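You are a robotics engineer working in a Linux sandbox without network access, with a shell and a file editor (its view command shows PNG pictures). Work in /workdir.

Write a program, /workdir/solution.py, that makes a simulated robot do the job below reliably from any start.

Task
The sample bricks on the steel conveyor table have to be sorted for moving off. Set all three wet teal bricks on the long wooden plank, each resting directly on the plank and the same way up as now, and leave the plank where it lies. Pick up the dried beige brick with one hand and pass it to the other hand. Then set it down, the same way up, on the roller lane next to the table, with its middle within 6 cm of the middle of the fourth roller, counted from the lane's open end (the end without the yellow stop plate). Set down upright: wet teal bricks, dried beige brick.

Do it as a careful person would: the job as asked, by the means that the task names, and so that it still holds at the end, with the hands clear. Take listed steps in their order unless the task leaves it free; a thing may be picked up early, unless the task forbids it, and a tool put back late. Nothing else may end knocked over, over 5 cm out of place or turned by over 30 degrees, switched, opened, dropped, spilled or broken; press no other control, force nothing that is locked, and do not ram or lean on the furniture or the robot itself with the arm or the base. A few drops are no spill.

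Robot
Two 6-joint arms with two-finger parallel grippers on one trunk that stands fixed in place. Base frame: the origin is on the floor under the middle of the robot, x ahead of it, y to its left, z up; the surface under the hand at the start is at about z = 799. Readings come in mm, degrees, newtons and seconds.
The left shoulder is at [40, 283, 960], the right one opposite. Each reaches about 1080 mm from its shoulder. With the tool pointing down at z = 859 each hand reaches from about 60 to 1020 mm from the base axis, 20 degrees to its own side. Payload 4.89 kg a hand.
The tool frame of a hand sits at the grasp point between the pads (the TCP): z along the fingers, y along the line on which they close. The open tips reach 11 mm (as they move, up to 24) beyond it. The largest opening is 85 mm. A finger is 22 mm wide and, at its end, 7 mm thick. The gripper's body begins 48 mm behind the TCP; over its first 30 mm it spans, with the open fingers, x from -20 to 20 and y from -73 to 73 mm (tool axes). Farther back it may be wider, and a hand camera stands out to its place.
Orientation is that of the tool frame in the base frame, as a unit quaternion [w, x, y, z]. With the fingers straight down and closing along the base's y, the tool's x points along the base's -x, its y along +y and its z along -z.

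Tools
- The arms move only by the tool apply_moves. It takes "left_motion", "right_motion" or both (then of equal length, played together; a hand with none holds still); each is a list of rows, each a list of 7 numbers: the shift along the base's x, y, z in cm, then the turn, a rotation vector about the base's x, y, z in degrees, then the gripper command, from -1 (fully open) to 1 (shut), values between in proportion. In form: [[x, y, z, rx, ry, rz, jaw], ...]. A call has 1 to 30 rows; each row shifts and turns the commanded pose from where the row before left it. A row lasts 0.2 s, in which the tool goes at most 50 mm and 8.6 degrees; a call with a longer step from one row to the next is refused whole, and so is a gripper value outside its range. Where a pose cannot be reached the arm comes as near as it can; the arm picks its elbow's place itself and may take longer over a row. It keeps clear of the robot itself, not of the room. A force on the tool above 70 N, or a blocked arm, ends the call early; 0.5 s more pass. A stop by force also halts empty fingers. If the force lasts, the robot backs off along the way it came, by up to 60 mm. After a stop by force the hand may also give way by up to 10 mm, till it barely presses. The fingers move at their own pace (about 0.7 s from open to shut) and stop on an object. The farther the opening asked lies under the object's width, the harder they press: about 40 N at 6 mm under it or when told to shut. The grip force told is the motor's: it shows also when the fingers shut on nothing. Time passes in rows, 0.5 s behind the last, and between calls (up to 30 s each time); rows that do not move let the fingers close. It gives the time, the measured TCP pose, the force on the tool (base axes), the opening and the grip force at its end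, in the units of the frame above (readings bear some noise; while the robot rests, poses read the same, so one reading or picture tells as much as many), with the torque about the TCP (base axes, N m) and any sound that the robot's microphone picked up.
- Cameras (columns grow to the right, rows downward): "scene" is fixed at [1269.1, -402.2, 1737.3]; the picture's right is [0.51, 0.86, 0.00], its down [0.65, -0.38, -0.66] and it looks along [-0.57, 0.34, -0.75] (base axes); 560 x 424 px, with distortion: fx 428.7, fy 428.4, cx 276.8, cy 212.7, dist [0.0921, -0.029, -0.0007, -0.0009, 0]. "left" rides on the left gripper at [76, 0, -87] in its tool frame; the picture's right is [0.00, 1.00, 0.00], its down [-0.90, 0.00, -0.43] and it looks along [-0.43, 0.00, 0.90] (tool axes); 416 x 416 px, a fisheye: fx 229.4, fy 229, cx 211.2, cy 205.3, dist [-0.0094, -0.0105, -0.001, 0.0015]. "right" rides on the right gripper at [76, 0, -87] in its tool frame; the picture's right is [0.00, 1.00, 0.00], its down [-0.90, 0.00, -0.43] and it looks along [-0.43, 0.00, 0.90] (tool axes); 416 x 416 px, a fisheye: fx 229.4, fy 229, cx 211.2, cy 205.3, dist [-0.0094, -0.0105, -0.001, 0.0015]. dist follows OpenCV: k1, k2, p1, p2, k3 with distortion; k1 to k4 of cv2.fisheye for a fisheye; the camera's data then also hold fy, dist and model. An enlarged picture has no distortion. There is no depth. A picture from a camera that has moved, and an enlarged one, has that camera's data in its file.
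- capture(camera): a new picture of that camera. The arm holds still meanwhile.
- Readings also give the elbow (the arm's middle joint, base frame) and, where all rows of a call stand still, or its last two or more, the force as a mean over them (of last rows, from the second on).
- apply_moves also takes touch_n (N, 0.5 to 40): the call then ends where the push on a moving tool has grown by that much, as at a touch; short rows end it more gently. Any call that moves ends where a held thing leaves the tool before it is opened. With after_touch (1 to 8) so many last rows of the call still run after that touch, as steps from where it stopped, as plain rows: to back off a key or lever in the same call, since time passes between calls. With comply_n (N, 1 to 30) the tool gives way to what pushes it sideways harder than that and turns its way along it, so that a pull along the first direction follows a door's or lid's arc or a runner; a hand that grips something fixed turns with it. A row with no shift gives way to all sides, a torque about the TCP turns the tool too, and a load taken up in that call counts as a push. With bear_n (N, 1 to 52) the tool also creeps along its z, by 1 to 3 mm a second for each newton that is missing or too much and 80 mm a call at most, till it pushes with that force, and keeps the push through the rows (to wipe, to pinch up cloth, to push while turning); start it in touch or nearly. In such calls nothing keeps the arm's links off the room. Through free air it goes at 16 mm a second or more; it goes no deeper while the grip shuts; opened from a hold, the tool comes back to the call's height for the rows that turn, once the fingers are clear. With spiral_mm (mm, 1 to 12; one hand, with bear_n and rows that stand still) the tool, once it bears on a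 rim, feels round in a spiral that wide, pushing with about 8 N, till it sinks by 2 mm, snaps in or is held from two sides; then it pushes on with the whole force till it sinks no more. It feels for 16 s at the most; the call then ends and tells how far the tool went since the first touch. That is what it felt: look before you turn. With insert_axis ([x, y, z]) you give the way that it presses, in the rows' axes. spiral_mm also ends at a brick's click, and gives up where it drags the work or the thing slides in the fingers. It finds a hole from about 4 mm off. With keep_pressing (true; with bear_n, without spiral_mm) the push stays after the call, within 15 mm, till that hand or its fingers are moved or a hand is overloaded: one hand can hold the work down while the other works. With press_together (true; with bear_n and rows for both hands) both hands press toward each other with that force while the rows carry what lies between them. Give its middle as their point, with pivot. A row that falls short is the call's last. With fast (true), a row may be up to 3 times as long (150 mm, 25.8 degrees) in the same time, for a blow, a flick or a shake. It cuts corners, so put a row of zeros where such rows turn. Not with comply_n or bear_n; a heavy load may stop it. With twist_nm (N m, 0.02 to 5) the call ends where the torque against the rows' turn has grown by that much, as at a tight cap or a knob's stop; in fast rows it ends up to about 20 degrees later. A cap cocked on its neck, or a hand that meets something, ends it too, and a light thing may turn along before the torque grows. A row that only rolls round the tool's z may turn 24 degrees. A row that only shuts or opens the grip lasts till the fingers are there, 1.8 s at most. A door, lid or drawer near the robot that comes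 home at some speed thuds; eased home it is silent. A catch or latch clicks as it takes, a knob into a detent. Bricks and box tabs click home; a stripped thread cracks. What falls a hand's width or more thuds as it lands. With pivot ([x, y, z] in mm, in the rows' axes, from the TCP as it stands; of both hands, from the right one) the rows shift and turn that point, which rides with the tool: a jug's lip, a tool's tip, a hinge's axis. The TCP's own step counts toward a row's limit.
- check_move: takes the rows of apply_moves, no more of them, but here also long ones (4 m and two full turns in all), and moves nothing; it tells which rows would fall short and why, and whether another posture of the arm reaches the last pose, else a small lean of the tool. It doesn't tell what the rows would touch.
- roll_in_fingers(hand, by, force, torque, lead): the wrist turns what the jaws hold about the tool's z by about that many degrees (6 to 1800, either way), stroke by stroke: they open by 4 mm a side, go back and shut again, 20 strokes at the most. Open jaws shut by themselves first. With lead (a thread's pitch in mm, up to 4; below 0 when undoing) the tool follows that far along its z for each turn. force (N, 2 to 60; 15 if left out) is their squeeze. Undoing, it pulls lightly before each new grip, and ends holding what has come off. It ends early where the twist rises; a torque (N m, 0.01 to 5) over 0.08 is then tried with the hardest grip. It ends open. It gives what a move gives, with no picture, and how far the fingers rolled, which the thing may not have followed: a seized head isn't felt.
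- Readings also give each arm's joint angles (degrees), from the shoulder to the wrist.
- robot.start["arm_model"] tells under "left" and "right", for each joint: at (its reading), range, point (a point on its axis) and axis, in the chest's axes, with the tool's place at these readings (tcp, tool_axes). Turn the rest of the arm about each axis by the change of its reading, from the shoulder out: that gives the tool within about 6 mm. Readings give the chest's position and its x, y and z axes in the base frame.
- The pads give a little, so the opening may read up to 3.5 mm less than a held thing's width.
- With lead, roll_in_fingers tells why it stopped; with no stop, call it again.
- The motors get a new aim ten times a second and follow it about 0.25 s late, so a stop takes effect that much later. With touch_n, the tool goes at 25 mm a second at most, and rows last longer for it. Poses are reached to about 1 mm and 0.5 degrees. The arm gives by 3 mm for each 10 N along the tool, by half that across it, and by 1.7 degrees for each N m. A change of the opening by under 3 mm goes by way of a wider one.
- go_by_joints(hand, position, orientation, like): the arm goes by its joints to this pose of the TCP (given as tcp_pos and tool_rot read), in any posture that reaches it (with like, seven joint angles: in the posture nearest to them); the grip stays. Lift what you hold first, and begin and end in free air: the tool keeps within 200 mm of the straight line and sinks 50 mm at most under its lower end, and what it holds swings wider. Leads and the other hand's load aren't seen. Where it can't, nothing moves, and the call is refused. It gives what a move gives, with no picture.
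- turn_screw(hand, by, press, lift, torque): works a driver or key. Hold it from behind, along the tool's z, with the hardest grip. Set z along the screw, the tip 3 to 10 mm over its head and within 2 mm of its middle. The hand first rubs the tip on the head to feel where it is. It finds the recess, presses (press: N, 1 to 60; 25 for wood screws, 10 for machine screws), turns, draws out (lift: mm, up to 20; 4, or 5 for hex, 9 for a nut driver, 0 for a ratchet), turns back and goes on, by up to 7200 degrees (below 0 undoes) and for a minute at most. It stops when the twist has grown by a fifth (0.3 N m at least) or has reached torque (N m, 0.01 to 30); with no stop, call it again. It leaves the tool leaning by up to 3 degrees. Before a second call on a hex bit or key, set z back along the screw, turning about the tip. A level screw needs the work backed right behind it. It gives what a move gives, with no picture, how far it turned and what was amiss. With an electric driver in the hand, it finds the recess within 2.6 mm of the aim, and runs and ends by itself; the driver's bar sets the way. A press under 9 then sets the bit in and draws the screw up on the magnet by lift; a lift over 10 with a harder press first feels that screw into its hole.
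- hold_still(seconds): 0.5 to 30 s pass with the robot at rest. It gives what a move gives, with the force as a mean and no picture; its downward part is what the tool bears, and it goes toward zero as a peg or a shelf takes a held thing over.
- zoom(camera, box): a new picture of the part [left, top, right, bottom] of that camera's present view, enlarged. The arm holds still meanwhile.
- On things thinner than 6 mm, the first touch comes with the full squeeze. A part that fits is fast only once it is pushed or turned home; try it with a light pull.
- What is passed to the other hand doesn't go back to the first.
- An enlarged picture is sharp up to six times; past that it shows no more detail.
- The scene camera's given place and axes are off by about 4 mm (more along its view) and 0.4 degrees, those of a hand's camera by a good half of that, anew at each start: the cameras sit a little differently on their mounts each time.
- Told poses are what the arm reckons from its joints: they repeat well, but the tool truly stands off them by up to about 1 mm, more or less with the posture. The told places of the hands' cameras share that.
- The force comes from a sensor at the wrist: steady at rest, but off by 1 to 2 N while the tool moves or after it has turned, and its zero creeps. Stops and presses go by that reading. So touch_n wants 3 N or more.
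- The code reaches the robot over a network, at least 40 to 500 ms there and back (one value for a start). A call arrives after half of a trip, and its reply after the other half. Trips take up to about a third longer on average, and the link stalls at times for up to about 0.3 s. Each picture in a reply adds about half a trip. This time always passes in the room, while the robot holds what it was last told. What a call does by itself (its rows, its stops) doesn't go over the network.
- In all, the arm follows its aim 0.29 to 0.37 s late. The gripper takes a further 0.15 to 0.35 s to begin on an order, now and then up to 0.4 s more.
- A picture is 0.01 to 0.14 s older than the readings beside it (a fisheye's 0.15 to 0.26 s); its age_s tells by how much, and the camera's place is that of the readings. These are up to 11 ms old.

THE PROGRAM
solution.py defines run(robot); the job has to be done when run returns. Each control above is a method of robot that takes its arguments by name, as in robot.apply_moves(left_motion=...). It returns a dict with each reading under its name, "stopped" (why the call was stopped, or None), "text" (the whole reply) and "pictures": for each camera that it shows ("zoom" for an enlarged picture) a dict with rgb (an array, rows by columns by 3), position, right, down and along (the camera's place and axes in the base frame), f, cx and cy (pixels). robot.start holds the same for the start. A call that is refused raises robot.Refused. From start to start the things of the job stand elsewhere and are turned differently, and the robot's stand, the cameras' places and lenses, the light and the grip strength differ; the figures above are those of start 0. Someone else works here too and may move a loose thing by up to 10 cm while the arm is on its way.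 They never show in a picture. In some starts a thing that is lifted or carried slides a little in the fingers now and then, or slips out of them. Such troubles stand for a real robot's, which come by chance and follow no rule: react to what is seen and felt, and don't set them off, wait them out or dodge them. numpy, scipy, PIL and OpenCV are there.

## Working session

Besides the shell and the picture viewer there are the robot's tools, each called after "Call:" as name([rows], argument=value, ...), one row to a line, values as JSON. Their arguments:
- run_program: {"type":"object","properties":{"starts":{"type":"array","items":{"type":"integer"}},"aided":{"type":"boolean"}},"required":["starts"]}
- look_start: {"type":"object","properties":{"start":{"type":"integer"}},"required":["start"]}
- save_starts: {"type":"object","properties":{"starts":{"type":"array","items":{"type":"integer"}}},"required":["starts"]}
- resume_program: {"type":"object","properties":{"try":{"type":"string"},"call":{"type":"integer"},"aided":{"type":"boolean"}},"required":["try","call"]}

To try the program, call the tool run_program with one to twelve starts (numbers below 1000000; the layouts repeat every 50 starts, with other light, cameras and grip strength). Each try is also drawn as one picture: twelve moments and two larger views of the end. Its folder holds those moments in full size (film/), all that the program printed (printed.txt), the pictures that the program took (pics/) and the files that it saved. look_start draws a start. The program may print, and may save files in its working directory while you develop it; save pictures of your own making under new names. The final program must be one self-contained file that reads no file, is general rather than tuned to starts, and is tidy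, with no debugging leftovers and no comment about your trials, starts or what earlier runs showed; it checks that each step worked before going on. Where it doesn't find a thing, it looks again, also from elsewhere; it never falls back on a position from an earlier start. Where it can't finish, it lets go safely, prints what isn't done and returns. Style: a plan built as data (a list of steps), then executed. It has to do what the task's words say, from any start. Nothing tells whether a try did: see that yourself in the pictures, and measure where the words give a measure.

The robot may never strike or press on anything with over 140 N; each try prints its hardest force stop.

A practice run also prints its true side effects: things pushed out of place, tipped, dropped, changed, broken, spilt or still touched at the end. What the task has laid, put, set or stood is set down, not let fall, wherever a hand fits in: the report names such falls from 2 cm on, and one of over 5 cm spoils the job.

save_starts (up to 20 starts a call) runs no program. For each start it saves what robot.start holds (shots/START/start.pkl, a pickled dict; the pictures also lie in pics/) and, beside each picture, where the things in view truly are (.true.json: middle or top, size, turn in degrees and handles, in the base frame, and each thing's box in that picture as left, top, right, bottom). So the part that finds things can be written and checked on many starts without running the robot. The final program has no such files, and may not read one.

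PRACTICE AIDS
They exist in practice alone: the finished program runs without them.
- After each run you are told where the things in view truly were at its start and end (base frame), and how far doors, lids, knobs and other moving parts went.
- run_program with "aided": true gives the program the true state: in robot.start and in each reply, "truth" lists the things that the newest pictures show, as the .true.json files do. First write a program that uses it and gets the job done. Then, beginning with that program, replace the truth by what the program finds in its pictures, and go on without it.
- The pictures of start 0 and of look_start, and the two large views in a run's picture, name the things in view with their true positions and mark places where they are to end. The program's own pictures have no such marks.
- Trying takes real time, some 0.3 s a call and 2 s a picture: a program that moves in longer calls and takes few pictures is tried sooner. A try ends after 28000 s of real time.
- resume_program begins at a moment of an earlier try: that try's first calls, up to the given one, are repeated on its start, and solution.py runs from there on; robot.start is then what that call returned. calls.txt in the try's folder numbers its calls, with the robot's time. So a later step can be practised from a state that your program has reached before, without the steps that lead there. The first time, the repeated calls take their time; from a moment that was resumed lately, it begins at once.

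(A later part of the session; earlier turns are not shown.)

Call:
run_program(starts=[55,56,68,69,70,71,73,74,75,76,77,78], aided=true)

```text
start 55: the program ran to its end; ended at 416 s after 223 calls; force stops 0; side effects: none; picture: runs/027_start55/film.png
truly, at the start (base frame, mm): wet brick middle [611.0, 358.0, 860.0], turned -23.0 degrees; wooden plank middle [955.0, 300.0, 811.0], turned 0.0 degrees; wet brick middle [730.0, -70.0, 860.0], turned -6.0 degrees; wet brick middle [634.0, 122.0, 860.0], turned 168.0 degrees; dried brick middle [678.0, 717.0, 856.0], turned 124.0 degrees; roller lane top [620.0, -330.0, 800.0], turned -90.0 degrees; first lane roller middle [525.0, -330.0, 780.0], turned to 0.0 degrees (shut 0.0, open 360.0); second lane roller middle [569.0, -330.0, 780.0], turned to 0.0 degrees (shut 0.0, open 360.0); third lane roller middle [613.0, -330.0, 780.0], turned to 0.0 degrees (shut 0.0, open 360.0); fourth lane roller middle [657.0, -330.0, 780.0], turned to 0.0 degrees (shut 0.0, open 360.0); fifth lane roller middle [701.0, -330.0, 780.0], turned to 0.0 degrees (shut 0.0, open 360.0); sixth lane roller middle [745.0, -330.0, 780.0], turned to 0.0 degrees (shut 0.0, open 360.0); seventh lane roller middle [789.0, -330.0, 780.0], turned to 0.0 degrees (shut 0.0, open 360.0)
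truly, at the end (base frame, mm): wet brick middle [937.0, 406.0, 882.0], turned 0.0 degrees; wooden plank middle [956.0, 300.0, 811.0], turned 0.0 degrees; wet brick middle [922.0, 62.0, 882.0], turned -1.0 degrees; wet brick middle [936.0, 226.0, 882.0], turned 179.0 degrees; dried brick middle [661.0, -332.0, 856.0], turned 0.0 degrees
truly, parts that move: first lane roller turns from 0 (shut) to 360 (open) degrees: 0 at the start, 0 to 0 on the way, 0 at the end; second lane roller turns from 0 (shut) to 360 (open) degrees: 0 at the start, 0 to 0 on the way, 0 at the end; third lane roller turns from 0 (shut) to 360 (open) degrees: 0 at the start, 0 to 0 on the way, 0 at the end; fourth lane roller turns from 0 (shut) to 360 (open) degrees: 0 at the start, 0 to 0 on the way, 0 at the end; fifth lane roller turns from 0 (shut) to 360 (open) degrees: 0 at the start, 0 to 0 on the way, 0 at the end; sixth lane roller turns from 0 (shut) to 360 (open) degrees: 0 at the start, 0 to 0 on the way, 0 at the end; seventh lane roller turns from 0 (shut) to 360 (open) degrees: 0 at the start, 0 to 0 on the way, 0 at the end; stop button slides from 0 (shut) to 5 (open) mm: -0 at the start, -0 to -0 on the way, -0 at the end
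While trying to set the third wet brick on the plank: the brick has slid to the finger tips and needs a new grip

start 56: the program ran to its end; ended at 424 s after 191 calls; force stops 0; side effects: none; picture: runs/027_start56/film.png
truly, at the start (base frame, mm): wet brick middle [577.0, 571.0, 860.0], turned -24.0 degrees; wooden plank middle [820.0, 493.0, 811.0], turned 180.0 degrees; wet brick middle [572.0, 107.0, 860.0], turned -160.0 degrees; wet brick middle [565.0, 268.0, 860.0], turned 176.0 degrees; dried brick middle [637.0, 899.0, 856.0], turned 101.0 degrees; roller lane top [570.0, -330.0, 800.0], turned -90.0 degrees; third lane roller middle [563.0, -330.0, 780.0], turned to 0.0 degrees (shut 0.0, open 360.0); fourth lane roller middle [607.0, -330.0, 780.0], turned to 0.0 degrees (shut 0.0, open 360.0); second lane roller middle [519.0, -330.0, 780.0], turned to 0.0 degrees (shut 0.0, open 360.0); fifth lane roller middle [651.0, -330.0, 780.0], turned to 0.0 degrees (shut 0.0, open 360.0); first lane roller middle [475.0, -330.0, 780.0], turned to 0.0 degrees (shut 0.0, open 360.0); sixth lane roller middle [695.0, -330.0, 780.0], turned to 0.0 degrees (shut 0.0, open 360.0); seventh lane roller middle [739.0, -330.0, 780.0], turned to 0.0 degrees (shut 0.0, open 360.0); eighth lane roller middle [783.0, -330.0, 780.0], turned to 0.0 degrees (shut 0.0, open 360.0); ninth lane roller middle [827.0, -330.0, 780.0], turned to 0.0 degrees (shut 0.0, open 360.0)
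truly, at the end (base frame, mm): wet brick middle [800.0, 620.0, 882.0], turned -1.0 degrees; wooden plank middle [821.0, 493.0, 811.0], turned 180.0 degrees; wet brick middle [799.0, 193.0, 882.0], turned -180.0 degrees; wet brick middle [798.0, 337.0, 882.0], turned 180.0 degrees; dried brick middle [603.0, -326.0, 856.0], turned -180.0 degrees; first lane roller middle [475.0, -330.0, 780.0], turned to 0.1 degrees (shut 0.0, open 360.0)
truly, parts that move: third lane roller turns from 0 (shut) to 360 (open) degrees: 0 at the start, 0 to 0.1 on the way, 0.1 at the end; fourth lane roller turns from 0 (shut) to 360 (open) degrees: 0 at the start, 0 to 0.1 on the way, 0.1 at the end; second lane roller turns from 0 (shut) to 360 (open) degrees: 0 at the start, 0 to 0.1 on the way, 0.1 at the end; fifth lane roller turns from 0 (shut) to 360 (open) degrees: 0 at the start, 0 to 0.1 on the way, 0.1 at the end; first lane roller turns from 0 (shut) to 360 (open) degrees: 0 at the start, 0 to 0.1 on the way, 0.1 at the end; sixth lane roller turns from 0 (shut) to 360 (open) degrees: 0 at the start, 0 to 0.1 on the way, 0.1 at the end; seventh lane roller turns from 0 (shut) to 360 (open) degrees: 0 at the start, 0 to 0.1 on the way, 0.1 at the end; eighth lane roller turns from 0 (shut) to 360 (open) degrees: 0 at the start, 0 to 0.1 on the way, 0.1 at the end

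start 68: the program ran to its end; ended at 373 s after 179 calls; force stops 0; side effects: none; picture: runs/027_start68/film.png
truly, at the start (base frame, mm): wet brick middle [563.0, 588.0, 860.0], turned 179.0 degrees; wooden plank middle [830.0, 480.0, 811.0], turned 0.0 degrees; wet brick middle [594.0, 200.0, 860.0], turned -9.0 degrees; wet brick middle [548.0, 373.0, 860.0], turned 16.0 degrees; dried brick middle [639.0, 883.0, 856.0], turned -80.0 degrees; roller lane top [570.0, -330.0, 800.0], turned -90.0 degrees; third lane roller middle [563.0, -330.0, 780.0], turned to 0.0 degrees (shut 0.0, open 360.0); second lane roller middle [519.0, -330.0, 780.0], turned to 0.0 degrees (shut 0.0, open 360.0); fourth lane roller middle [607.0, -330.0, 780.0], turned to 0.0 degrees (shut 0.0, open 360.0); first lane roller middle [475.0, -330.0, 780.0], turned to 0.0 degrees (shut 0.0, open 360.0); fifth lane roller middle [651.0, -330.0, 780.0], turned to 0.0 degrees (shut 0.0, open 360.0); sixth lane roller middle [695.0, -330.0, 780.0], turned to 0.0 degrees (shut 0.0, open 360.0); seventh lane roller middle [739.0, -330.0, 780.0], turned to 0.0 degrees (shut 0.0, open 360.0); eighth lane roller middle [783.0, -330.0, 780.0], turned to 0.0 degrees (shut 0.0, open 360.0)
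truly, at the end (base frame, mm): wet brick middle [810.0, 588.0, 882.0], turned 179.0 degrees; wooden plank middle [831.0, 480.0, 811.0], turned 0.0 degrees; wet brick middle [807.0, 200.0, 882.0], turned -1.0 degrees; wet brick middle [808.0, 337.0, 882.0], turned -1.0 degrees; dried brick middle [612.0, -328.0, 856.0], turned 0.0 degrees; first lane roller middle [475.0, -330.0, 780.0], turned to 0.1 degrees (shut 0.0, open 360.0)
truly, parts that move: third lane roller turns from 0 (shut) to 360 (open) degrees: 0 at the start, 0 to 0.1 on the way, 0.1 at the end; second lane roller turns from 0 (shut) to 360 (open) degrees: 0 at the start, 0 to 0.1 on the way, 0.1 at the end; fourth lane roller turns from 0 (shut) to 360 (open) degrees: 0 at the start, 0 to 0.1 on the way, 0.1 at the end; first lane roller turns from 0 (shut) to 360 (open) degrees: 0 at the start, 0 to 0.1 on the way, 0.1 at the end; fifth lane roller turns from 0 (shut) to 360 (open) degrees: 0 at the start, 0 to 0.1 on the way, 0.1 at the end; sixth lane roller turns from 0 (shut) to 360 (open) degrees: 0 at the start, 0 to 0.1 on the way, 0.1 at the end; seventh lane roller turns from 0 (shut) to 360 (open) degrees: 0 at the start, 0 to 0.1 on the way, 0.1 at the end; eighth lane roller turns from 0 (shut) to 360 (open) degrees: 0 at the start, 0 to 0.1 on the way, 0.1 at the end

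start 69: the program ran to its end; ended at 362 s after 194 calls; force stops 0; side effects: none; picture: runs/027_start69/film.png
truly, at the start (base frame, mm): wet brick middle [553.0, 464.0, 860.0], turned 156.0 degrees; wooden plank middle [830.0, 347.0, 811.0], turned 0.0 degrees; wet brick middle [570.0, 37.0, 860.0], turned 0.0 degrees; wet brick middle [601.0, 214.0, 860.0], turned -129.0 degrees; dried brick middle [588.0, 632.0, 856.0], turned 178.0 degrees; roller lane top [570.0, -330.0, 800.0], turned -90.0 degrees; fifth lane roller middle [651.0, -330.0, 780.0], turned to 0.0 degrees (shut 0.0, open 360.0); sixth lane roller middle [695.0, -330.0, 780.0], turned to 0.0 degrees (shut 0.0, open 360.0); fourth lane roller middle [607.0, -330.0, 780.0], turned to 0.0 degrees (shut 0.0, open 360.0); seventh lane roller middle [739.0, -330.0, 780.0], turned to 0.0 degrees (shut 0.0, open 360.0); third lane roller middle [563.0, -330.0, 780.0], turned to 0.0 degrees (shut 0.0, open 360.0); eighth lane roller middle [783.0, -330.0, 780.0], turned to 0.0 degrees (shut 0.0, open 360.0); second lane roller middle [519.0, -330.0, 780.0], turned to 0.0 degrees (shut 0.0, open 360.0); ninth lane roller middle [827.0, -330.0, 780.0], turned to 0.0 degrees (shut 0.0, open 360.0); first lane roller middle [475.0, -330.0, 780.0], turned to 0.0 degrees (shut 0.0, open 360.0); tenth lane roller middle [871.0, -330.0, 780.0], turned to 0.0 degrees (shut 0.0, open 360.0)
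truly, at the end (base frame, mm): wet brick middle [811.0, 508.0, 882.0], turned 179.0 degrees; wooden plank middle [831.0, 347.0, 811.0], turned 0.0 degrees; wet brick middle [810.0, 44.0, 882.0], turned -1.0 degrees; wet brick middle [811.0, 171.0, 882.0], turned 180.0 degrees; dried brick middle [611.0, -317.0, 856.0], turned 180.0 degrees; first lane roller middle [475.0, -330.0, 780.0], turned to 0.0 degrees (shut 0.0, open 360.0)
truly, parts that move: fifth lane roller turns from 0 (shut) to 360 (open) degrees: 0 at the start, 0 to 0 on the way, 0 at the end; sixth lane roller turns from 0 (shut) to 360 (open) degrees: 0 at the start, 0 to 0 on the way, 0 at the end; fourth lane roller turns from 0 (shut) to 360 (open) degrees: 0 at the start, 0 to 0 on the way, 0 at the end; seventh lane roller turns from 0 (shut) to 360 (open) degrees: 0 at the start, 0 to 0 on the way, 0 at the end; third lane roller turns from 0 (shut) to 360 (open) degrees: 0 at the start, 0 to 0 on the way, 0 at the end; eighth lane roller turns from 0 (shut) to 360 (open) degrees: 0 at the start, 0 to 0 on the way, 0 at the end; second lane roller turns from 0 (shut) to 360 (open) degrees: 0 at the start, 0 to 0 on the way, 0 at the end; ninth lane roller turns from 0 (shut) to 360 (open) degrees: 0 at the start, 0 to 0 on the way, 0 at the end

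start 70: the program ran to its end; ended at 332 s after 183 calls; force stops 0; side effects: none; picture: runs/027_start70/film.png
truly, at the start (base frame, mm): wet brick middle [571.0, 460.0, 860.0], turned 14.0 degrees; wooden plank middle [823.0, 307.0, 811.0], turned 178.0 degrees; wet brick middle [585.0, -9.0, 860.0], turned -72.0 degrees; wet brick middle [547.0, 305.0, 860.0], turned 164.0 degrees; dried brick middle [547.0, 710.0, 856.0], turned -153.0 degrees; roller lane top [570.0, -330.0, 800.0], turned -90.0 degrees; fifth lane roller middle [651.0, -330.0, 780.0], turned to 0.0 degrees (shut 0.0, open 360.0); sixth lane roller middle [695.0, -330.0, 780.0], turned to 0.0 degrees (shut 0.0, open 360.0); fourth lane roller middle [607.0, -330.0, 780.0], turned to 0.0 degrees (shut 0.0, open 360.0); seventh lane roller middle [739.0, -330.0, 780.0], turned to 0.0 degrees (shut 0.0, open 360.0); third lane roller middle [563.0, -330.0, 780.0], turned to 0.0 degrees (shut 0.0, open 360.0); eighth lane roller middle [783.0, -330.0, 780.0], turned to 0.0 degrees (shut 0.0, open 360.0); second lane roller middle [519.0, -330.0, 780.0], turned to 0.0 degrees (shut 0.0, open 360.0); ninth lane roller middle [827.0, -330.0, 780.0], turned to 0.0 degrees (shut 0.0, open 360.0); first lane roller middle [475.0, -330.0, 780.0], turned to 0.0 degrees (shut 0.0, open 360.0); tenth lane roller middle [871.0, -330.0, 780.0], turned to 0.0 degrees (shut 0.0, open 360.0)
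truly, at the end (base frame, mm): wet brick middle [806.0, 435.0, 882.0], turned -2.0 degrees; wooden plank middle [823.0, 307.0, 811.0], turned 178.0 degrees; wet brick middle [796.0, 102.0, 882.0], turned -2.0 degrees; wet brick middle [802.0, 301.0, 882.0], turned 178.0 degrees; dried brick middle [611.0, -329.0, 856.0], turned 0.0 degrees; first lane roller middle [475.0, -330.0, 780.0], turned to 0.0 degrees (shut 0.0, open 360.0)
truly, parts that move: fifth lane roller turns from 0 (shut) to 360 (open) degrees: 0 at the start, 0 to 0 on the way, 0 at the end; sixth lane roller turns from 0 (shut) to 360 (open) degrees: 0 at the start, 0 to 0 on the way, 0 at the end; fourth lane roller turns from 0 (shut) to 360 (open) degrees: 0 at the start, 0 to 0 on the way, 0 at the end; seventh lane roller turns from 0 (shut) to 360 (open) degrees: 0 at the start, 0 to 0 on the way, 0 at the end; third lane roller turns from 0 (shut) to 360 (open) degrees: 0 at the start, 0 to 0 on the way, 0 at the end; eighth lane roller turns from 0 (shut) to 360 (open) degrees: 0 at the start, 0 to 0 on the way, 0 at the end; second lane roller turns from 0 (shut) to 360 (open) degrees: 0 at the start, 0 to 0 on the way, 0 at the end; ninth lane roller turns from 0 (shut) to 360 (open) degrees: 0 at the start, 0 to 0 on the way, 0 at the end

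start 71: the program ran to its end; ended at 353 s after 187 calls; force stops 0; side effects: none; picture: runs/027_start71/film.png
truly, at the start (base frame, mm): wet brick middle [602.0, 373.0, 860.0], turned -169.0 degrees; wooden plank middle [830.0, 358.0, 811.0], turned 0.0 degrees; wet brick middle [551.0, 12.0, 860.0], turned -133.0 degrees; wet brick middle [570.0, 228.0, 860.0], turned 0.0 degrees; dried brick middle [605.0, 600.0, 856.0], turned -161.0 degrees; roller lane top [570.0, -380.0, 800.0], turned -90.0 degrees; second lane roller middle [519.0, -380.0, 780.0], turned to 0.0 degrees (shut 0.0, open 360.0); first lane roller middle [475.0, -380.0, 780.0], turned to 0.0 degrees (shut 0.0, open 360.0); third lane roller middle [563.0, -380.0, 780.0], turned to 0.0 degrees (shut 0.0, open 360.0); fourth lane roller middle [607.0, -380.0, 780.0], turned to 0.0 degrees (shut 0.0, open 360.0); fifth lane roller middle [651.0, -380.0, 780.0], turned to 0.0 degrees (shut 0.0, open 360.0); sixth lane roller middle [695.0, -380.0, 780.0], turned to 0.0 degrees (shut 0.0, open 360.0); seventh lane roller middle [739.0, -380.0, 780.0], turned to 0.0 degrees (shut 0.0, open 360.0); eighth lane roller middle [783.0, -380.0, 780.0], turned to 0.0 degrees (shut 0.0, open 360.0)
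truly, at the end (base frame, mm): wet brick middle [810.0, 362.0, 882.0], turned 180.0 degrees; wooden plank middle [830.0, 358.0, 811.0], turned 0.0 degrees; wet brick middle [810.0, 68.0, 882.0], turned 0.0 degrees; wet brick middle [813.0, 227.0, 882.0], turned 0.0 degrees; dried brick middle [611.0, -382.0, 856.0], turned 0.0 degrees; first lane roller middle [475.0, -380.0, 780.0], turned to 0.0 degrees (shut 0.0, open 360.0); second lane roller middle [519.0, -380.0, 780.0], turned to 0.0 degrees (shut 0.0, open 360.0)
truly, parts that move: second lane roller turns from 0 (shut) to 360 (open) degrees: 0 at the start, 0 to 0 on the way, 0 at the end; first lane roller turns from 0 (shut) to 360 (open) degrees: 0 at the start, 0 to 0 on the way, 0 at the end; third lane roller turns from 0 (shut) to 360 (open) degrees: 0 at the start, 0 to 0 on the way, 0 at the end; fourth lane roller turns from 0 (shut) to 360 (open) degrees: 0 at the start, 0 to 0 on the way, 0 at the end; fifth lane roller turns from 0 (shut) to 360 (open) degrees: 0 at the start, 0 to 0 on the way, 0 at the end; sixth lane roller turns from 0 (shut) to 360 (open) degrees: 0 at the start, 0 to 0 on the way, 0 at the end; seventh lane roller turns from 0 (shut) to 360 (open) degrees: 0 at the start, 0 to 0 on the way, 0 at the end; eighth lane roller turns from 0 (shut) to 360 (open) degrees: 0 at the start, 0 to 0 on the way, 0 at the end

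start 73: the program ran to its end; ended at 424 s after 203 calls; force stops 0; side effects: none; picture: runs/027_start73/film.png
truly, at the start (base frame, mm): wet brick middle [738.0, 524.0, 860.0], turned 175.0 degrees; wooden plank middle [965.0, 350.0, 811.0], turned 0.0 degrees; wet brick middle [736.0, 55.0, 860.0], turned 166.0 degrees; wet brick middle [700.0, 281.0, 860.0], turned -176.0 degrees; dried brick middle [729.0, 786.0, 856.0], turned 74.0 degrees; roller lane top [620.0, -280.0, 800.0], turned -90.0 degrees; first lane roller middle [525.0, -280.0, 780.0], turned to 0.0 degrees (shut 0.0, open 360.0); second lane roller middle [569.0, -280.0, 780.0], turned to 0.0 degrees (shut 0.0, open 360.0); third lane roller middle [613.0, -280.0, 780.0], turned to 0.0 degrees (shut 0.0, open 360.0); fourth lane roller middle [657.0, -280.0, 780.0], turned to 0.0 degrees (shut 0.0, open 360.0); fifth lane roller middle [701.0, -280.0, 780.0], turned to 0.0 degrees (shut 0.0, open 360.0); sixth lane roller middle [745.0, -280.0, 780.0], turned to 0.0 degrees (shut 0.0, open 360.0)
truly, at the end (base frame, mm): wet brick middle [951.0, 535.0, 882.0], turned 179.0 degrees; wooden plank middle [966.0, 350.0, 811.0], turned 0.0 degrees; wet brick middle [931.0, 91.0, 882.0], turned -180.0 degrees; wet brick middle [946.0, 287.0, 882.0], turned 180.0 degrees; dried brick middle [663.0, -276.0, 856.0], turned -180.0 degrees
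truly, parts that move: first lane roller turns from 0 (shut) to 360 (open) degrees: 0 at the start, 0 to 0.1 on the way, 0.1 at the end; second lane roller turns from 0 (shut) to 360 (open) degrees: 0 at the start, 0 to 0.1 on the way, 0.1 at the end; third lane roller turns from 0 (shut) to 360 (open) degrees: 0 at the start, 0 to 0.1 on the way, 0.1 at the end; fourth lane roller turns from 0 (shut) to 360 (open) degrees: 0 at the start, 0 to 0.1 on the way, 0.1 at the end; fifth lane roller turns from 0 (shut) to 360 (open) degrees: 0 at the start, 0 to 0.1 on the way, 0.1 at the end; sixth lane roller turns from 0 (shut) to 360 (open) degrees: 0 at the start, 0 to 0.1 on the way, 0.1 at the end; seventh lane roller turns from 0 (shut) to 360 (open) degrees: 0 at the start, 0 to 0.1 on the way, 0.1 at the end; eighth lane roller turns from 0 (shut) to 360 (open) degrees: 0 at the start, 0 to 0.1 on the way, 0.1 at the end
While trying to set the third wet brick on the plank: the brick has slid to the finger tips and needs a new grip

start 74: the program ran to its end; ended at 396 s after 180 calls; force stops 0; side effects: none; picture: runs/027_start74/film.png
truly, at the start (base frame, mm): wet brick middle [554.0, 323.0, 860.0], turned -32.0 degrees; wooden plank middle [830.0, 226.0, 811.0], turned 0.0 degrees; wet brick middle [596.0, -60.0, 860.0], turned 16.0 degrees; wet brick middle [584.0, 81.0, 860.0], turned -173.0 degrees; dried brick middle [570.0, 637.0, 856.0], turned -3.0 degrees; roller lane top [570.0, -330.0, 800.0], turned -90.0 degrees; second lane roller middle [519.0, -330.0, 780.0], turned to 0.0 degrees (shut 0.0, open 360.0); first lane roller middle [475.0, -330.0, 780.0], turned to 0.0 degrees (shut 0.0, open 360.0); third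 lane roller middle [563.0, -330.0, 780.0], turned to 0.0 degrees (shut 0.0, open 360.0); fourth lane roller middle [607.0, -330.0, 780.0], turned to 0.0 degrees (shut 0.0, open 360.0); fifth lane roller middle [651.0, -330.0, 780.0], turned to 0.0 degrees (shut 0.0, open 360.0); sixth lane roller middle [695.0, -330.0, 780.0], turned to 0.0 degrees (shut 0.0, open 360.0); seventh lane roller middle [739.0, -330.0, 780.0], turned to 0.0 degrees (shut 0.0, open 360.0); eighth lane roller middle [783.0, -330.0, 780.0], turned to 0.0 degrees (shut 0.0, open 360.0)
truly, at the end (base frame, mm): wet brick middle [809.0, 391.0, 882.0], turned 0.0 degrees; wooden plank middle [831.0, 226.0, 811.0], turned 0.0 degrees; wet brick middle [810.0, -62.0, 882.0], turned 0.0 degrees; wet brick middle [811.0, 72.0, 882.0], turned -180.0 degrees; dried brick middle [616.0, -329.0, 856.0], turned -180.0 degrees; first lane roller middle [475.0, -330.0, 780.0], turned to 0.8 degrees (shut 0.0, open 360.0)
truly, parts that move: second lane roller turns from 0 (shut) to 360 (open) degrees: 0 at the start, 0 to 0.8 on the way, 0.8 at the end; first lane roller turns from 0 (shut) to 360 (open) degrees: 0 at the start, 0 to 0.8 on the way, 0.8 at the end; third lane roller turns from 0 (shut) to 360 (open) degrees: 0 at the start, 0 to 0.8 on the way, 0.8 at the end; fourth lane roller turns from 0 (shut) to 360 (open) degrees: 0 at the start, 0 to 0.8 on the way, 0.8 at the end; fifth lane roller turns from 0 (shut) to 360 (open) degrees: 0 at the start, 0 to 0.8 on the way, 0.8 at the end; sixth lane roller turns from 0 (shut) to 360 (open) degrees: 0 at the start, 0 to 0.8 on the way, 0.8 at the end; seventh lane roller turns from 0 (shut) to 360 (open) degrees: 0 at the start, 0 to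 0.8 on the way, 0.8 at the end; eighth lane roller turns from 0 (shut) to 360 (open) degrees: 0 at the start, 0 to 0.8 on the way, 0.8 at the end

start 75: the program ran to its end; ended at 683 s after 378 calls; force stops 0; side effects: dry brick tipped; dried brick was let fall 5 cm into its place; picture: runs/027_start75/film.png
truly, at the start (base frame, mm): wet brick middle [642.0, 369.0, 860.0], turned -87.0 degrees; wooden plank middle [780.0, 181.0, 811.0], turned 0.0 degrees; wet brick middle [509.0, -72.0, 860.0], turned -3.0 degrees; wet brick middle [498.0, 69.0, 860.0], turned 22.0 degrees; dried brick middle [491.0, 494.0, 856.0], turned -119.0 degrees; roller lane top [520.0, -380.0, 800.0], turned -90.0 degrees; fifth lane roller middle [601.0, -380.0, 780.0], turned to 0.0 degrees (shut 0.0, open 360.0); fourth lane roller middle [557.0, -380.0, 780.0], turned to 0.0 degrees (shut 0.0, open 360.0); sixth lane roller middle [645.0, -380.0, 780.0], turned to 0.0 degrees (shut 0.0, open 360.0); third lane roller middle [513.0, -380.0, 780.0], turned to 0.0 degrees (shut 0.0, open 360.0); seventh lane roller middle [689.0, -380.0, 780.0], turned to 0.0 degrees (shut 0.0, open 360.0); second lane roller middle [469.0, -380.0, 780.0], turned to 0.0 degrees (shut 0.0, open 360.0); eighth lane roller middle [733.0, -380.0, 780.0], turned to 0.0 degrees (shut 0.0, open 360.0); first lane roller middle [425.0, -380.0, 780.0], turned to 0.0 degrees (shut 0.0, open 360.0); ninth lane roller middle [777.0, -380.0, 780.0], turned to 0.0 degrees (shut 0.0, open 360.0); tenth lane roller middle [821.0, -380.0, 780.0], turned to 0.0 degrees (shut 0.0, open 360.0)
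truly, at the end (base frame, mm): wet brick middle [758.0, 285.0, 882.0], turned 0.0 degrees; wooden plank middle [780.0, 181.0, 811.0], turned 0.0 degrees; wet brick middle [757.0, -72.0, 882.0], turned 0.0 degrees; wet brick middle [758.0, 62.0, 882.0], turned 0.0 degrees; dried brick middle [468.0, -35.0, 836.0], turned 179.0 degrees; roller lane top [520.0, -380.0, 800.0], turned -90.0 degrees
truly, parts that move: fifth lane roller turns from 0 (shut) to 360 (open) degrees: 0 at the start, 0 to 0 on the way, 0 at the end; fourth lane roller turns from 0 (shut) to 360 (open) degrees: 0 at the start, 0 to 0 on the way, 0 at the end; sixth lane roller turns from 0 (shut) to 360 (open) degrees: 0 at the start, 0 to 0 on the way, 0 at the end; third lane roller turns from 0 (shut) to 360 (open) degrees: 0 at the start, 0 to 0 on the way, 0 at the end; seventh lane roller turns from 0 (shut) to 360 (open) degrees: 0 at the start, 0 to 0 on the way, 0 at the end; second lane roller turns from 0 (shut) to 360 (open) degrees: 0 at the start, 0 to 0 on the way, 0 at the end; eighth lane roller turns from 0 (shut) to 360 (open) degrees: 0 at the start, 0 to 0 on the way, 0 at the end; first lane roller turns from 0 (shut) to 360 (open) degrees: 0 at the start, 0 to 0 on the way, 0 at the end
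While trying to pass the dried brick to the other hand: stopped in row 11 (right hand): the arm was blocked (forearm on something 
While trying to set the dried brick on the fourth roller: the brick has slid to the finger tips and needs a new grip
While trying to set the dried brick on the fourth roller: cannot find the dried brick standing upright
While trying to set the dried brick on the fourth roller: cannot find the dried brick standing upright
While trying to set the dried brick on the fourth roller: cannot find the dried brick standing upright
While trying to set the dried brick on the fourth roller: cannot find the dried brick standing upright
While trying to set the dried brick on the fourth roller: cannot find the dried brick standing upright
While trying to set the dried brick on the fourth roller: cannot find the dried brick standing upright
While trying to set the dried brick on the fourth roller: cannot find the dried brick standing upright
While trying to set the dried brick on the fourth roller: cannot find the dried brick standing upright
Not done: set the dried brick on the fourth roller

start 76: the program ran to its end; ended at 477 s after 229 calls; force stops 0; side effects: none; picture: runs/027_start76/film.png
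truly, at the start (base frame, mm): wet brick middle [627.0, 492.0, 860.0], turned 130.0 degrees; wooden plank middle [920.0, 250.0, 811.0], turned 0.0 degrees; wet brick middle [646.0, -37.0, 860.0], turned 157.0 degrees; wet brick middle [605.0, 154.0, 860.0], turned 23.0 degrees; dried brick middle [682.0, 673.0, 856.0], turned 177.0 degrees; roller lane top [570.0, -380.0, 800.0], turned -90.0 degrees; second lane roller middle [519.0, -380.0, 780.0], turned to 0.0 degrees (shut 0.0, open 360.0); third lane roller middle [563.0, -380.0, 780.0], turned to 0.0 degrees (shut 0.0, open 360.0); first lane roller middle [475.0, -380.0, 780.0], turned to 0.0 degrees (shut 0.0, open 360.0); fourth lane roller middle [607.0, -380.0, 780.0], turned to 0.0 degrees (shut 0.0, open 360.0); fifth lane roller middle [651.0, -380.0, 780.0], turned to 0.0 degrees (shut 0.0, open 360.0); sixth lane roller middle [695.0, -380.0, 780.0], turned to 0.0 degrees (shut 0.0, open 360.0); seventh lane roller middle [739.0, -380.0, 780.0], turned to 0.0 degrees (shut 0.0, open 360.0); eighth lane roller middle [783.0, -380.0, 780.0], turned to 0.0 degrees (shut 0.0, open 360.0); ninth lane roller middle [827.0, -380.0, 780.0], turned to 0.0 degrees (shut 0.0, open 360.0)
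truly, at the end (base frame, mm): wet brick middle [902.0, 545.0, 882.0], turned 179.0 degrees; wooden plank middle [921.0, 250.0, 811.0], turned 0.0 degrees; wet brick middle [885.0, 7.0, 882.0], turned 179.0 degrees; wet brick middle [899.0, 163.0, 882.0], turned -1.0 degrees; dried brick middle [607.0, -380.0, 856.0], turned 0.0 degrees; first lane roller middle [475.0, -380.0, 780.0], turned to 0.1 degrees (shut 0.0, open 360.0); second lane roller middle [519.0, -380.0, 780.0], turned to 0.1 degrees (shut 0.0, open 360.0)
truly, parts that move: second lane roller turns from 0 (shut) to 360 (open) degrees: 0 at the start, 0 to 0.1 on the way, 0.1 at the end; third lane roller turns from 0 (shut) to 360 (open) degrees: 0 at the start, 0 to 0.1 on the way, 0.1 at the end; first lane roller turns from 0 (shut) to 360 (open) degrees: 0 at the start, 0 to 0.1 on the way, 0.1 at the end; fourth lane roller turns from 0 (shut) to 360 (open) degrees: 0 at the start, 0 to 0.1 on the way, 0.1 at the end; fifth lane roller turns from 0 (shut) to 360 (open) degrees: 0 at the start, 0 to 0.1 on the way, 0.1 at the end; sixth lane roller turns from 0 (shut) to 360 (open) degrees: 0 at the start, 0 to 0.1 on the way, 0.1 at the end; seventh lane roller turns from 0 (shut) to 360 (open) degrees: 0 at the start, 0 to 0.1 on the way, 0.1 at the end; eighth lane roller turns from 0 (shut) to 360 (open) degrees: 0 at the start, 0 to 0.1 on the way, 0.1 at the end
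While trying to set the dried brick on the fourth roller: the brick has slid to the finger tips and needs a new grip

start 77: the program ran to its end; ended at 425 s after 231 calls; force stops 1, the hardest at 70 N; side effects: none; picture: runs/027_start77/film.png
truly, at the start (base frame, mm): wet brick middle [570.0, 254.0, 860.0], turned 0.0 degrees; wooden plank middle [830.0, 204.0, 811.0], turned 0.0 degrees; wet brick middle [594.0, -133.0, 860.0], turned -168.0 degrees; wet brick middle [606.0, 47.0, 860.0], turned 31.0 degrees; dried brick middle [614.0, 450.0, 856.0], turned -122.0 degrees; roller lane top [570.0, -380.0, 800.0], turned -90.0 degrees; fifth lane roller middle [651.0, -380.0, 780.0], turned to 0.0 degrees (shut 0.0, open 360.0); sixth lane roller middle [695.0, -380.0, 780.0], turned to 0.0 degrees (shut 0.0, open 360.0); fourth lane roller middle [607.0, -380.0, 780.0], turned to 0.0 degrees (shut 0.0, open 360.0); seventh lane roller middle [739.0, -380.0, 780.0], turned to 0.0 degrees (shut 0.0, open 360.0); third lane roller middle [563.0, -380.0, 780.0], turned to 0.0 degrees (shut 0.0, open 360.0); eighth lane roller middle [783.0, -380.0, 780.0], turned to 0.0 degrees (shut 0.0, open 360.0); second lane roller middle [519.0, -380.0, 780.0], turned to 0.0 degrees (shut 0.0, open 360.0); ninth lane roller middle [827.0, -380.0, 780.0], turned to 0.0 degrees (shut 0.0, open 360.0); first lane roller middle [475.0, -380.0, 780.0], turned to 0.0 degrees (shut 0.0, open 360.0); tenth lane roller middle [871.0, -380.0, 780.0], turned to 0.0 degrees (shut 0.0, open 360.0)
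truly, at the end (base frame, mm): wet brick middle [808.0, 254.0, 882.0], turned -1.0 degrees; wooden plank middle [830.0, 204.0, 811.0], turned 0.0 degrees; wet brick middle [801.0, -96.0, 882.0], turned -179.0 degrees; wet brick middle [809.0, 29.0, 882.0], turned 0.0 degrees; dried brick middle [611.0, -379.0, 856.0], turned -180.0 degrees; roller lane top [570.0, -380.0, 800.0], turned -90.0 degrees; first lane roller middle [475.0, -380.0, 780.0], turned to 0.1 degrees (shut 0.0, open 360.0); second lane roller middle [519.0, -380.0, 780.0], turned to 0.1 degrees (shut 0.0, open 360.0)
truly, parts that move: fifth lane roller turns from 0 (shut) to 360 (open) degrees: 0 at the start, 0 to 0.1 on the way, 0.1 at the end; sixth lane roller turns from 0 (shut) to 360 (open) degrees: 0 at the start, 0 to 0.1 on the way, 0.1 at the end; fourth lane roller turns from 0 (shut) to 360 (open) degrees: 0 at the start, 0 to 0.1 on the way, 0.1 at the end; seventh lane roller turns from 0 (shut) to 360 (open) degrees: 0 at the start, 0 to 0.1 on the way, 0.1 at the end; third lane roller turns from 0 (shut) to 360 (open) degrees: 0 at the start, 0 to 0.1 on the way, 0.1 at the end; eighth lane roller turns from 0 (shut) to 360 (open) degrees: 0 at the start, 0 to 0.1 on the way, 0.1 at the end; second lane roller turns from 0 (shut) to 360 (open) degrees: 0 at the start, 0 to 0.1 on the way, 0.1 at the end; ninth lane roller turns from 0 (shut) to 360 (open) degrees: 0 at the start, 0 to 0.1 on the way, 0.1 at the end
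While trying to set the first wet brick on the plank: stopped in row 14 (left hand): the held thing left the tool; the commanded p
While trying to pick up the dried brick: the brick no longer hangs in the hand

start 78: the program ran to its end; ended at 378 s after 204 calls; force stops 1, the hardest at 70 N; side effects: none; picture: runs/027_start78/film.png
truly, at the start (base frame, mm): wet brick middle [505.0, 218.0, 860.0], turned 174.0 degrees; wooden plank middle [780.0, 170.0, 811.0], turned 0.0 degrees; wet brick middle [531.0, -82.0, 860.0], turned -8.0 degrees; wet brick middle [549.0, 98.0, 860.0], turned -3.0 degrees; dried brick middle [507.0, 448.0, 856.0], turned -121.0 degrees; roller lane top [520.0, -380.0, 800.0], turned -90.0 degrees; fourth lane roller middle [557.0, -380.0, 780.0], turned to 0.0 degrees (shut 0.0, open 360.0); third lane roller middle [513.0, -380.0, 780.0], turned to 0.0 degrees (shut 0.0, open 360.0); fifth lane roller middle [601.0, -380.0, 780.0], turned to 0.0 degrees (shut 0.0, open 360.0); second lane roller middle [469.0, -380.0, 780.0], turned to 0.0 degrees (shut 0.0, open 360.0); sixth lane roller middle [645.0, -380.0, 780.0], turned to 0.0 degrees (shut 0.0, open 360.0); first lane roller middle [425.0, -380.0, 780.0], turned to 0.0 degrees (shut 0.0, open 360.0); seventh lane roller middle [689.0, -380.0, 780.0], turned to 0.0 degrees (shut 0.0, open 360.0); eighth lane roller middle [733.0, -380.0, 780.0], turned to 0.0 degrees (shut 0.0, open 360.0); ninth lane roller middle [777.0, -380.0, 780.0], turned to 0.0 degrees (shut 0.0, open 360.0); tenth lane roller middle [821.0, -380.0, 780.0], turned to 0.0 degrees (shut 0.0, open 360.0)
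truly, at the end (base frame, mm): wet brick middle [764.0, 228.0, 882.0], turned 180.0 degrees; wooden plank middle [781.0, 170.0, 811.0], turned 0.0 degrees; wet brick middle [759.0, -65.0, 882.0], turned 0.0 degrees; wet brick middle [763.0, 96.0, 882.0], turned 0.0 degrees; dried brick middle [561.0, -381.0, 856.0], turned -180.0 degrees; first lane roller middle [425.0, -380.0, 780.0], turned to 0.0 degrees (shut 0.0, open 360.0); second lane roller middle [469.0, -380.0, 780.0], turned to 0.0 degrees (shut 0.0, open 360.0); third lane roller middle [513.0, -380.0, 780.0], turned to 0.0 degrees (shut 0.0, open 360.0)
truly, parts that move: fourth lane roller turns from 0 (shut) to 360 (open) degrees: 0 at the start, 0 to 0 on the way, 0 at the end; third lane roller turns from 0 (shut) to 360 (open) degrees: 0 at the start, 0 to 0 on the way, 0 at the end; fifth lane roller turns from 0 (shut) to 360 (open) degrees: 0 at the start, 0 to 0 on the way, 0 at the end; second lane roller turns from 0 (shut) to 360 (open) degrees: 0 at the start, 0 to 0 on the way, 0 at the end; sixth lane roller turns from 0 (shut) to 360 (open) degrees: 0 at the start, 0 to 0 on the way, 0 at the end; first lane roller turns from 0 (shut) to 360 (open) degrees: 0 at the start, 0 to 0 on the way, 0 at the end; seventh lane roller turns from 0 (shut) to 360 (open) degrees: 0 at the start, 0 to 0 on the way, 0 at the end; eighth lane roller turns from 0 (shut) to 360 (open) degrees: 0 at the start, 0 to 0 on the way, 0 at the end
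While trying to pick up the dried brick: stopped in row 28 (left hand): the force on the tool passed its limit at 70 N (the readin
```

```bash
cd /workdir; for s in 55 56 68 69 70 71 73 74 75 76 77 78; do echo -n "$s:g$(grep -m1 -o ' g [0-9][0-9]' runs/027_start$s/trace.txt | tr -d ' g') "; done; echo; awk '/turn_dri/{f=1} f' runs/027_start75/trace.txt | grep -v 'survey [lr]' | head -75 | sed 's/  */ /g' | cut -c1-200
```

```text
55:g29 56:g27 68:g29 69:g26 70:g43 71:g41 73:g28 74:g43 75:g27 76:g28 77:g39 78:g30 
244 turn_dri l [482 495 890 33 0 0] F [ 2 2 -12] w 71.9 g 27 | [482 495 856] y-146 t0 in [ 0 0 -34] 
249 turn_dri l [482 495 891 1 0 0] F [ 2 0 -11] w 72.8 g 27 | [480 496 856] y-176 t0 in [ -2 1 -35] 
250 relax l [482 495 891 0 0 0] F [-5 -2 4] w 72.8 g 27 | [480 495 856] y-176 t0 in [ -2 0 -35] 
252 relax l [482 495 891 0 0 0] F [ 4 3 -12] w 72.5 g 27 | [480 495 856] y-177 t0 in [ -2 0 -35] 
253 relax l [482 494 891 1 0 0] F [-6 -3 9] w 72.5 g 27 | [480 495 856] y-177 t0 in [ -2 1 -35] 
254 relax l [482 494 890 1 0 0] F [-1 1 4] w 72.5 g 27 | [480 495 856] y-177 t0 in [ -2 1 -34] 
272 survey [756.6 60. 882. ] y0 e2 | [757. 283.8 882. ] y-0 e2 | [755.7 -74.3 882. ] y0 e3 | [478.1 495.2 856.5] y3 e2 | [781.8 179.8 811. ] y1 e2 r4 [ 564. -384.] F0 [ 0 -1 0] [1 1 0]
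288 close_on l [475 575 892 3 0 -90] F [ 0 0 -1] w 58.3 g 0 | [480 495 856] y-177 t0 in [ 1 36 -81] 
291 close_on l [478 520 892 3 0 -90] F [0 0 0] w 58.3 g 0 | [480 495 856] y-177 t0 in [ 1 36 -26] 
293 close_on l [478 520 892 3 0 -90] F [-1 0 0] w 41.5 g 27 | [480 495 856] y-177 t0 in [ 1 36 -26] 
297 carry l [478 520 914 3 0 -90] F [ 1 0 -31] w 41.5 g 26 | [480 495 878] y-177 t0 in [ 1 36 -26] 
 grip left [ 24.3 0. -89.2] err [-0.7 0.7 0.9] yaw 0.1 roll -0.4/0
299 carry l [462 520 914 3 0 -90] F [ 0 0 -31] w 41.5 g 27 | [463 495 879] y-177 t0 in [ 0 35 -26] 
 grip left [ 24.6 -0. -89.2] err [0. 0.5 0. ] yaw 0.1 roll -0.8/0
305 carry l [ 465 282 936 0 0 -102] F [ 0 0 -31] w 41.5 g 27 | [465 249 907] y180 t11 in [ 0 36 -26] 
 grip left [ 29. -0.5 -82.4] err [-0.2 -6.7 5.6] yaw 0.2 roll -19.6/12
 grip left [ 26.5 -0.4 -90.1] err [ 0.3 -0.8 0.5] yaw 0.3 roll -12.2/12
314 close_on r [465 176 966 0 0 78] F [ 2 0 -2] w 58.0 g 0 | [464 249 907] y180 t12 in [ -1 -43 -84] 
316 close_on r [463 190 956 1 0 84] F [0 0 0] w 58.3 g 0 | [465 249 907] y180 t12 in [ 2 -44 -64] STOP stopped in row 11 (right hand): the arm was blocked (forearm on something outside); the commanded
!! While trying to pass the dried brick to the other hand: stopped in row 11 (right hand): the arm was blocked (forearm on something outside); the commanded pose is now the measured one
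319 release r [461 175 965 1 -1 84] F [ 0 0 -1] w 58.0 g 0 | [466 249 906] y180 t12 in [ 5 -51 -79] STOP stopped in row 5 (right hand): the arm was blocked (forearm on something outside); the commande
322 release r [462 150 968 1 -1 85] F [0 0 0] w 58.3 g 0 | [466 250 906] y180 t12 in [ 4 -53 -105] 
323 release r [466 136 978 0 0 84] F [0 0 0] w 58.0 g 0 | [466 249 906] y180 t12 in [ 1 -59 -120] 
327 level l [465 275 941 0 0 -90] F [ 0 0 -30] w 41.5 g 27 | [466 250 906] y180 t0 in [ 1 36 -25] 
329 relax l [465 276 932 0 0 -90] F [ 1 0 -31] w 41.5 g 27 | [466 250 897] y180 t1 in [ 1 35 -25] 
331 relax l [465 275 924 0 0 -90] F [ 0 0 -30] w 41.5 g 27 | [465 249 887] y180 t1 in [ 0 37 -26] 
333 relax l [465 275 914 0 0 -90] F [ 0 1 -31] w 41.5 g 27 | [466 249 878] y180 t1 in [ 1 36 -26] 
335 relax l [466 274 905 0 0 -90] F [ 0 0 -31] w 41.5 g 27 | [466 249 869] y180 t1 in [ 1 36 -25] 
337 relax l [465 275 896 0 0 -90] F [ 1 0 -30] w 41.5 g 27 | [466 249 860] y180 t1 in [ 1 36 -26] 
339 relax l [465 276 892 0 0 -91] F [2 2 3] w 41.5 g 27 | [466 249 856] y180 t0 in [ 1 36 -26] 
342 release l [466 276 892 0 0 -90] F [1 0 0] w 57.7 g 0 | [466 250 856] y180 t0 in [ 0 36 -26] 
344 release l [466 317 890 0 0 -90] F [0 0 0] w 57.7 g 0 | [466 250 856] y180 t0 in [ 1 34 -67] 
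346 release l [466 328 911 0 0 -90] F [0 0 0] w 57.7 g 0 | [466 250 856] y180 t0 in [ 0 56 -77] 
359 survey [756.8 284.1 882. ] y-0 e1 | [756.8 60.4 882. ] y0 e2 | [756. -74. 882.] y0 e2 | [464.7 249.7 856.5] y-0 e1 | [781.9 179.6 811. ] y1 e2 r4 [ 564. -384.] F0 [ 0 -2 0] [-1 0 2]
374 close_on l [465 330 892 0 0 -90] F [0 0 0] w 58.3 g 0 | [466 250 856] y180 t0 in [ 1 36 -80] 
378 close_on l [465 275 892 0 0 -90] F [0 0 0] w 58.3 g 0 | [466 250 856] y180 t0 in [ 2 36 -25] 
380 close_on l [465 275 892 0 0 -90] F [0 0 0] w 41.9 g 27 | [466 250 856] y180 t0 in [ 1 36 -25] 
383 carry l [466 275 914 0 0 -90] F [ -1 0 -31] w 41.5 g 26 | [468 250 878] y-180 t0 in [ 2 36 -25] 
 grip left [ 25.8 0. -87.6] err [-1.9 -2.3 1.1] yaw 0.3 roll -2.0/0
386 carry l [462 275 915 0 0 -90] F [ 1 0 -31] w 41.5 g 27 | [464 249 880] y-180 t1 in [ 2 35 -26] 
 grip left [ 26.1 -0.2 -87.9] err [-1.5 -1.5 0.8] yaw 0.6 roll -2.5/1
389 carry l [ 464 284 936 0 0 -102] F [ 0 0 -31] w 41.5 g 27 | [465 252 906] y179 t11 in [ 1 36 -25] 
 grip left [ 26.2 0.1 -89.5] err [-1.3 -1.5 0.8] yaw 0.5 roll -12.3/11
 grip left [ 26.1 0. -90.2] err [-1.2 -0.8 0.4] yaw 0.6 roll -11.5/11
398 close_on r [463 179 959 -1 0 78] F [0 0 0] w 58.0 g 0 | [465 252 906] y179 t11 in [ 1 -37 -83] 
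402 close_on r [464 234 946 0 0 79] F [0 0 1] w 58.0 g 0 | [465 252 906] y179 t11 in [ 1 -36 -26] 
404 close_on r [464 233 946 0 0 79] F [-2 -1 2] w 41.5 g 27 | [466 252 906] y179 t11 in [ 2 -36 -26] 
406 relax l [ 464 284 930 0 0 -103] F [ 1 3 -9] w 41.5 g 27 | [465 251 901] y179 t12 in [ 1 36 -25] 
408 relax l [ 464 284 929 0 0 -103] F [0 2 0] w 41.5 g 27 | [465 252 900] y179 t13 in [ 2 35 -25] 
410 leave_to l [ 464 284 929 -1 0 -103] F [ 0 0 -1] w 57.7 g 0 | [465 252 900] y179 t13 in [ 2 36 -25] 
412 leave_to l [ 464 338 914 0 0 -102] F [ 0 -1 0] w 57.7 g 0 | [465 252 900] y179 t13 in [ 1 32 -81] 
414 leave_to l [ 465 411 929 0 0 -103] F [0 0 0] w 57.7 g 0 | [465 252 900] y179 t13 in [ 1 65 -148] 
418 leave_to l [ 521 449 1250 0 0 0] F [1 1 1] w 57.7 g 0 | [465 252 900] y179 t13 in [ -54 -198 -350] 
 grip right [-26.1 0.5 90.1] err [-1.5 0.1 0.3] yaw 0.4 roll -12.1/13
424 carry r [463 -52 940 1 0 65] F [ 0 0 -24] w 41.9 g 27 | [464 -31 890] y-179 t27 in [ 1 -37 -40] 
 grip right [-40. 0.1 91.1] err [-0.9 -0.7 0.4] yaw -0.3 roll -26.5/27
!! While trying to set the dried brick on the fourth roller: the brick has slid to the finger tips and needs a new grip
430 level r [466 -67 935 0 0 91] F [0 0 0] w 0.0 g 22 | [468 -35 836] y179 t90 in [ 2 -100 -31] STOP stopped in row 20 (right hand): the held thing left the tool; the commanded pose is now the measure
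433 release r [465 -67 936 0 0 91] F [0 0 0] w 16.1 g 0 | [468 -35 836] y179 t90 in [ 2 -100 -31] 
435 release r [ 464 -110 939 0 0 91] F [0 1 0] w 16.1 g 0 | [468 -35 836] y179 t90 in [ 3 -104 -74] 
436 release r [ 465 -119 956 0 0 91] F [0 0 0] w 16.1 g 0 | [468 -35 836] y179 t90 in [ 2 -120 -83] 
449 survey MISSING the dried brick standing upright F0 [ 0 -2 0] [-1 0 2]
464 survey MISSING the dried brick standing upright F0 [2 2 1] [-2 0 2]
!! While trying to set the dried brick on the fourth roller: cannot find the dried brick standing upright
480 survey MISSING the dried brick standing upright F0 [ 0 -2 0] [-1 0 2]
495 survey MISSING the dried brick standing upright F0 [2 1 1] [-2 0 2]
!! While trying to set the dried brick on the fourth roller: cannot find the dried brick standing upright
510 survey MISSING the dried brick standing upright F0 [ 0 -2 0] [-1 1 2]
525 survey MISSING the dried brick standing upright F0 [1 2 2] [-1 0 3]
!! While trying to set the dried brick on the fourth roller: cannot find the dried brick standing upright
541 survey MISSING the dried brick standing upright F0 [ 0 -2 0] [-1 0 2]
557 survey MISSING the dried brick standing upright F0 [1 2 1] [-2 0 2]
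!! While trying to set the dried brick on the fourth roller: cannot find the dried brick standing upright
573 survey MISSING the dried brick standing upright F0 [ 0 -2 0] [-1 0 2]
588 survey MISSING the dried brick standing upright F0 [1 2 2] [-1 0 2]
```

```bash
cd /workdir; for s in 76 77 78; do echo == $s; grep -v 'relax\|survey [lr]' runs/027_start$s/trace.txt | grep -B7 -A3 '^!!.*dried' | sed 's/  */ /g' | cut -c1-170; done
```

```text
== 76
 grip right [103.4 95.4 24.7] true [99.3 97. 25.1]
321 carry r [561 -10 982 45 0 0] F [ 1 2 -28] w 71.1 g 28 | [562 -10 937] y45 t25 in [ 1 -1 -45] 
 grip right [103.8 95.9 24.2] true [99.4 97.1 24.8]
328 carry r [561 -40 974 0 0 -1] F [ 1 2 -29] w 71.1 g 27 | [562 -40 928] y-1 t25 in [ 1 0 -46] 
 grip right [103.6 110.7 24.4] true [99.7 96.7 25.2]
333 carry r [ 567 -130 1009 0 0 0] F [ 0 2 -29] w 71.1 g 28 | [ 568 -130 964] y0 t25 in [ 1 0 -45] 
 grip right [103.7 109.5 24.4] true [99.5 98. 24.9]
!! While trying to set the dried brick on the fourth roller: the brick has slid to the finger tips and needs a new grip
384 survey [903.2 544.1 882. ] y-1 e2 | [884.6 4. 882. ] y-1 e3 | [899.4 160.6 882. ] y-1 e2 | [ 580. -128.5 856.5] y-0 e3 | [923.8 248.1 811. ] y-1 e3 r4 [ 612. -380.] F
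404 close_on r [ 559 -126 894 0 -27 0] F [-3 7 2] w 71.7 g 27 | [ 581 -126 856] y0 t0 in [ 2 -1 -44] 
412 pinch_dr r [ 579 -131 951 -1 0 -1] F [ 1 1 -30] w 71.1 g 28 | [ 580 -131 905] y-1 t27 in [ 1 1 -46] 
== 77
 grip left [213. 94.9 -3. ] true [213.8 96.5 -2.6]
210 load_wet l [834 27 973 0 -21 0] F [ -3 -2 -22] w 75.9 g 40 | [769 28 905] y0 t23 in [-86 1 -39] 
214 load_wet l [893 27 922 0 -12 -1] F [ -6 -2 -15] w 75.9 g 39 | [808 28 883] y0 t1 in [-91 0 -20] 
233 survey [807.8 253.1 882. ] y-1 e1 | [808.6 27.1 882. ] y-0 e2 | [801. -97.1 882. ] y1 e1 | [613.7 450.1 856.5] y58 e1 | [832.4 203.6 811. ] y-1 e2 r4 [ 608. -380.] F0
257 close_on l [ 624 467 895 -122 -27 0] F [1 1 2] w 71.7 g 40 | [614 450 856] y-122 t0 in [ 0 0 -43] 
263 pinch_dr l [ 613 450 942 -122 0 0] F [ 0 0 -30] w 71.1 g 40 | [612 448 899] y-122 t23 in [ 2 0 -43] 
266 carry l [ 614 450 976 -122 0 0] F [0 0 0] w 0.0 g 33 | [622 459 856] y-121 t0 in [ -12 1 -120] STOP stopped in row 11 (left hand): the held thing left the tool; the c
!! While trying to pick up the dried brick: the brick no longer hangs in the hand
269 release l [ 614 450 976 -122 0 0] F [0 0 0] w 16.0 g 0 | [622 459 856] y-121 t0 in [ -12 1 -120] 
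271 release l [ 614 449 1022 -122 0 0] F [0 0 0] w 16.0 g 0 | [622 459 856] y-121 t0 in [ -12 1 -166] 
272 release l [ 614 450 1048 -122 0 0] F [0 0 0] w 16.0 g 0 | [622 459 856] y-121 t0 in [ -11 2 -192] 
== 78
155 load_wet l [724 96 941 -1 -14 0] F [ -1 1 -24] w 76.0 g 30 | [648 97 887] y-1 t13 in [-86 0 -35] 
 grip left [212.5 92.3 -0.5] true [213.2 95.7 0.6]
158 load_wet l [790 95 980 0 -25 0] F [ -3 -2 -25] w 76.0 g 30 | [727 96 909] y0 t26 in [-87 0 -38] 
164 load_wet l [848 95 923 0 -1 0] F [ 2 0 -14] w 76.0 g 29 | [762 96 884] y0 t2 in [-86 0 -38] 
184 survey [762.5 94.3 882. ] y-1 e2 | [758.3 -67.2 882. ] y0 e2 | [763.8 227.2 882. ] y-0 e1 | [507.2 448.5 856.5] y59 e1 | [784.2 169. 811. ] y-0 e3 r4 [ 560. -380.] F0
208 close_on l [ 518 465 893 -121 -27 0] F [ 3 1 -6] w 71.5 g 30 | [507 448 856] y-121 t0 in [ 1 0 -42] 
215 pinch_dr l [ 509 448 948 -122 -1 0] F [ 1 4 -22] w 71.2 g 30 | [507 446 900] y-122 t23 in [ 2 -1 -48] STOP stopped in row 28 (left hand): the force on the tool passed
!! While trying to pick up the dried brick: stopped in row 28 (left hand): the force on the tool passed its limit at 70 N (the readings are from after the stop); the comm
245 survey [763.1 94.7 882. ] y-0 e1 | [758.8 -67. 882. ] y0 e2 | [764.3 227.4 882. ] y-0 e1 | [500.4 437.2 856.5] y58 e1 | [784.4 169.1 811. ] y-0 e4 r4 [ 560. -380.] F0
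269 close_on l [ 511 453 893 -122 -27 0] F [ 2 -1 0] w 71.5 g 29 | [500 437 856] y-122 t0 in [ 0 -1 -42] 
275 pinch_dr l [ 502 437 953 -123 0 0] F [ 0 0 -31] w 71.2 g 30 | [501 436 911] y-122 t25 in [ 1 0 -42] 
```

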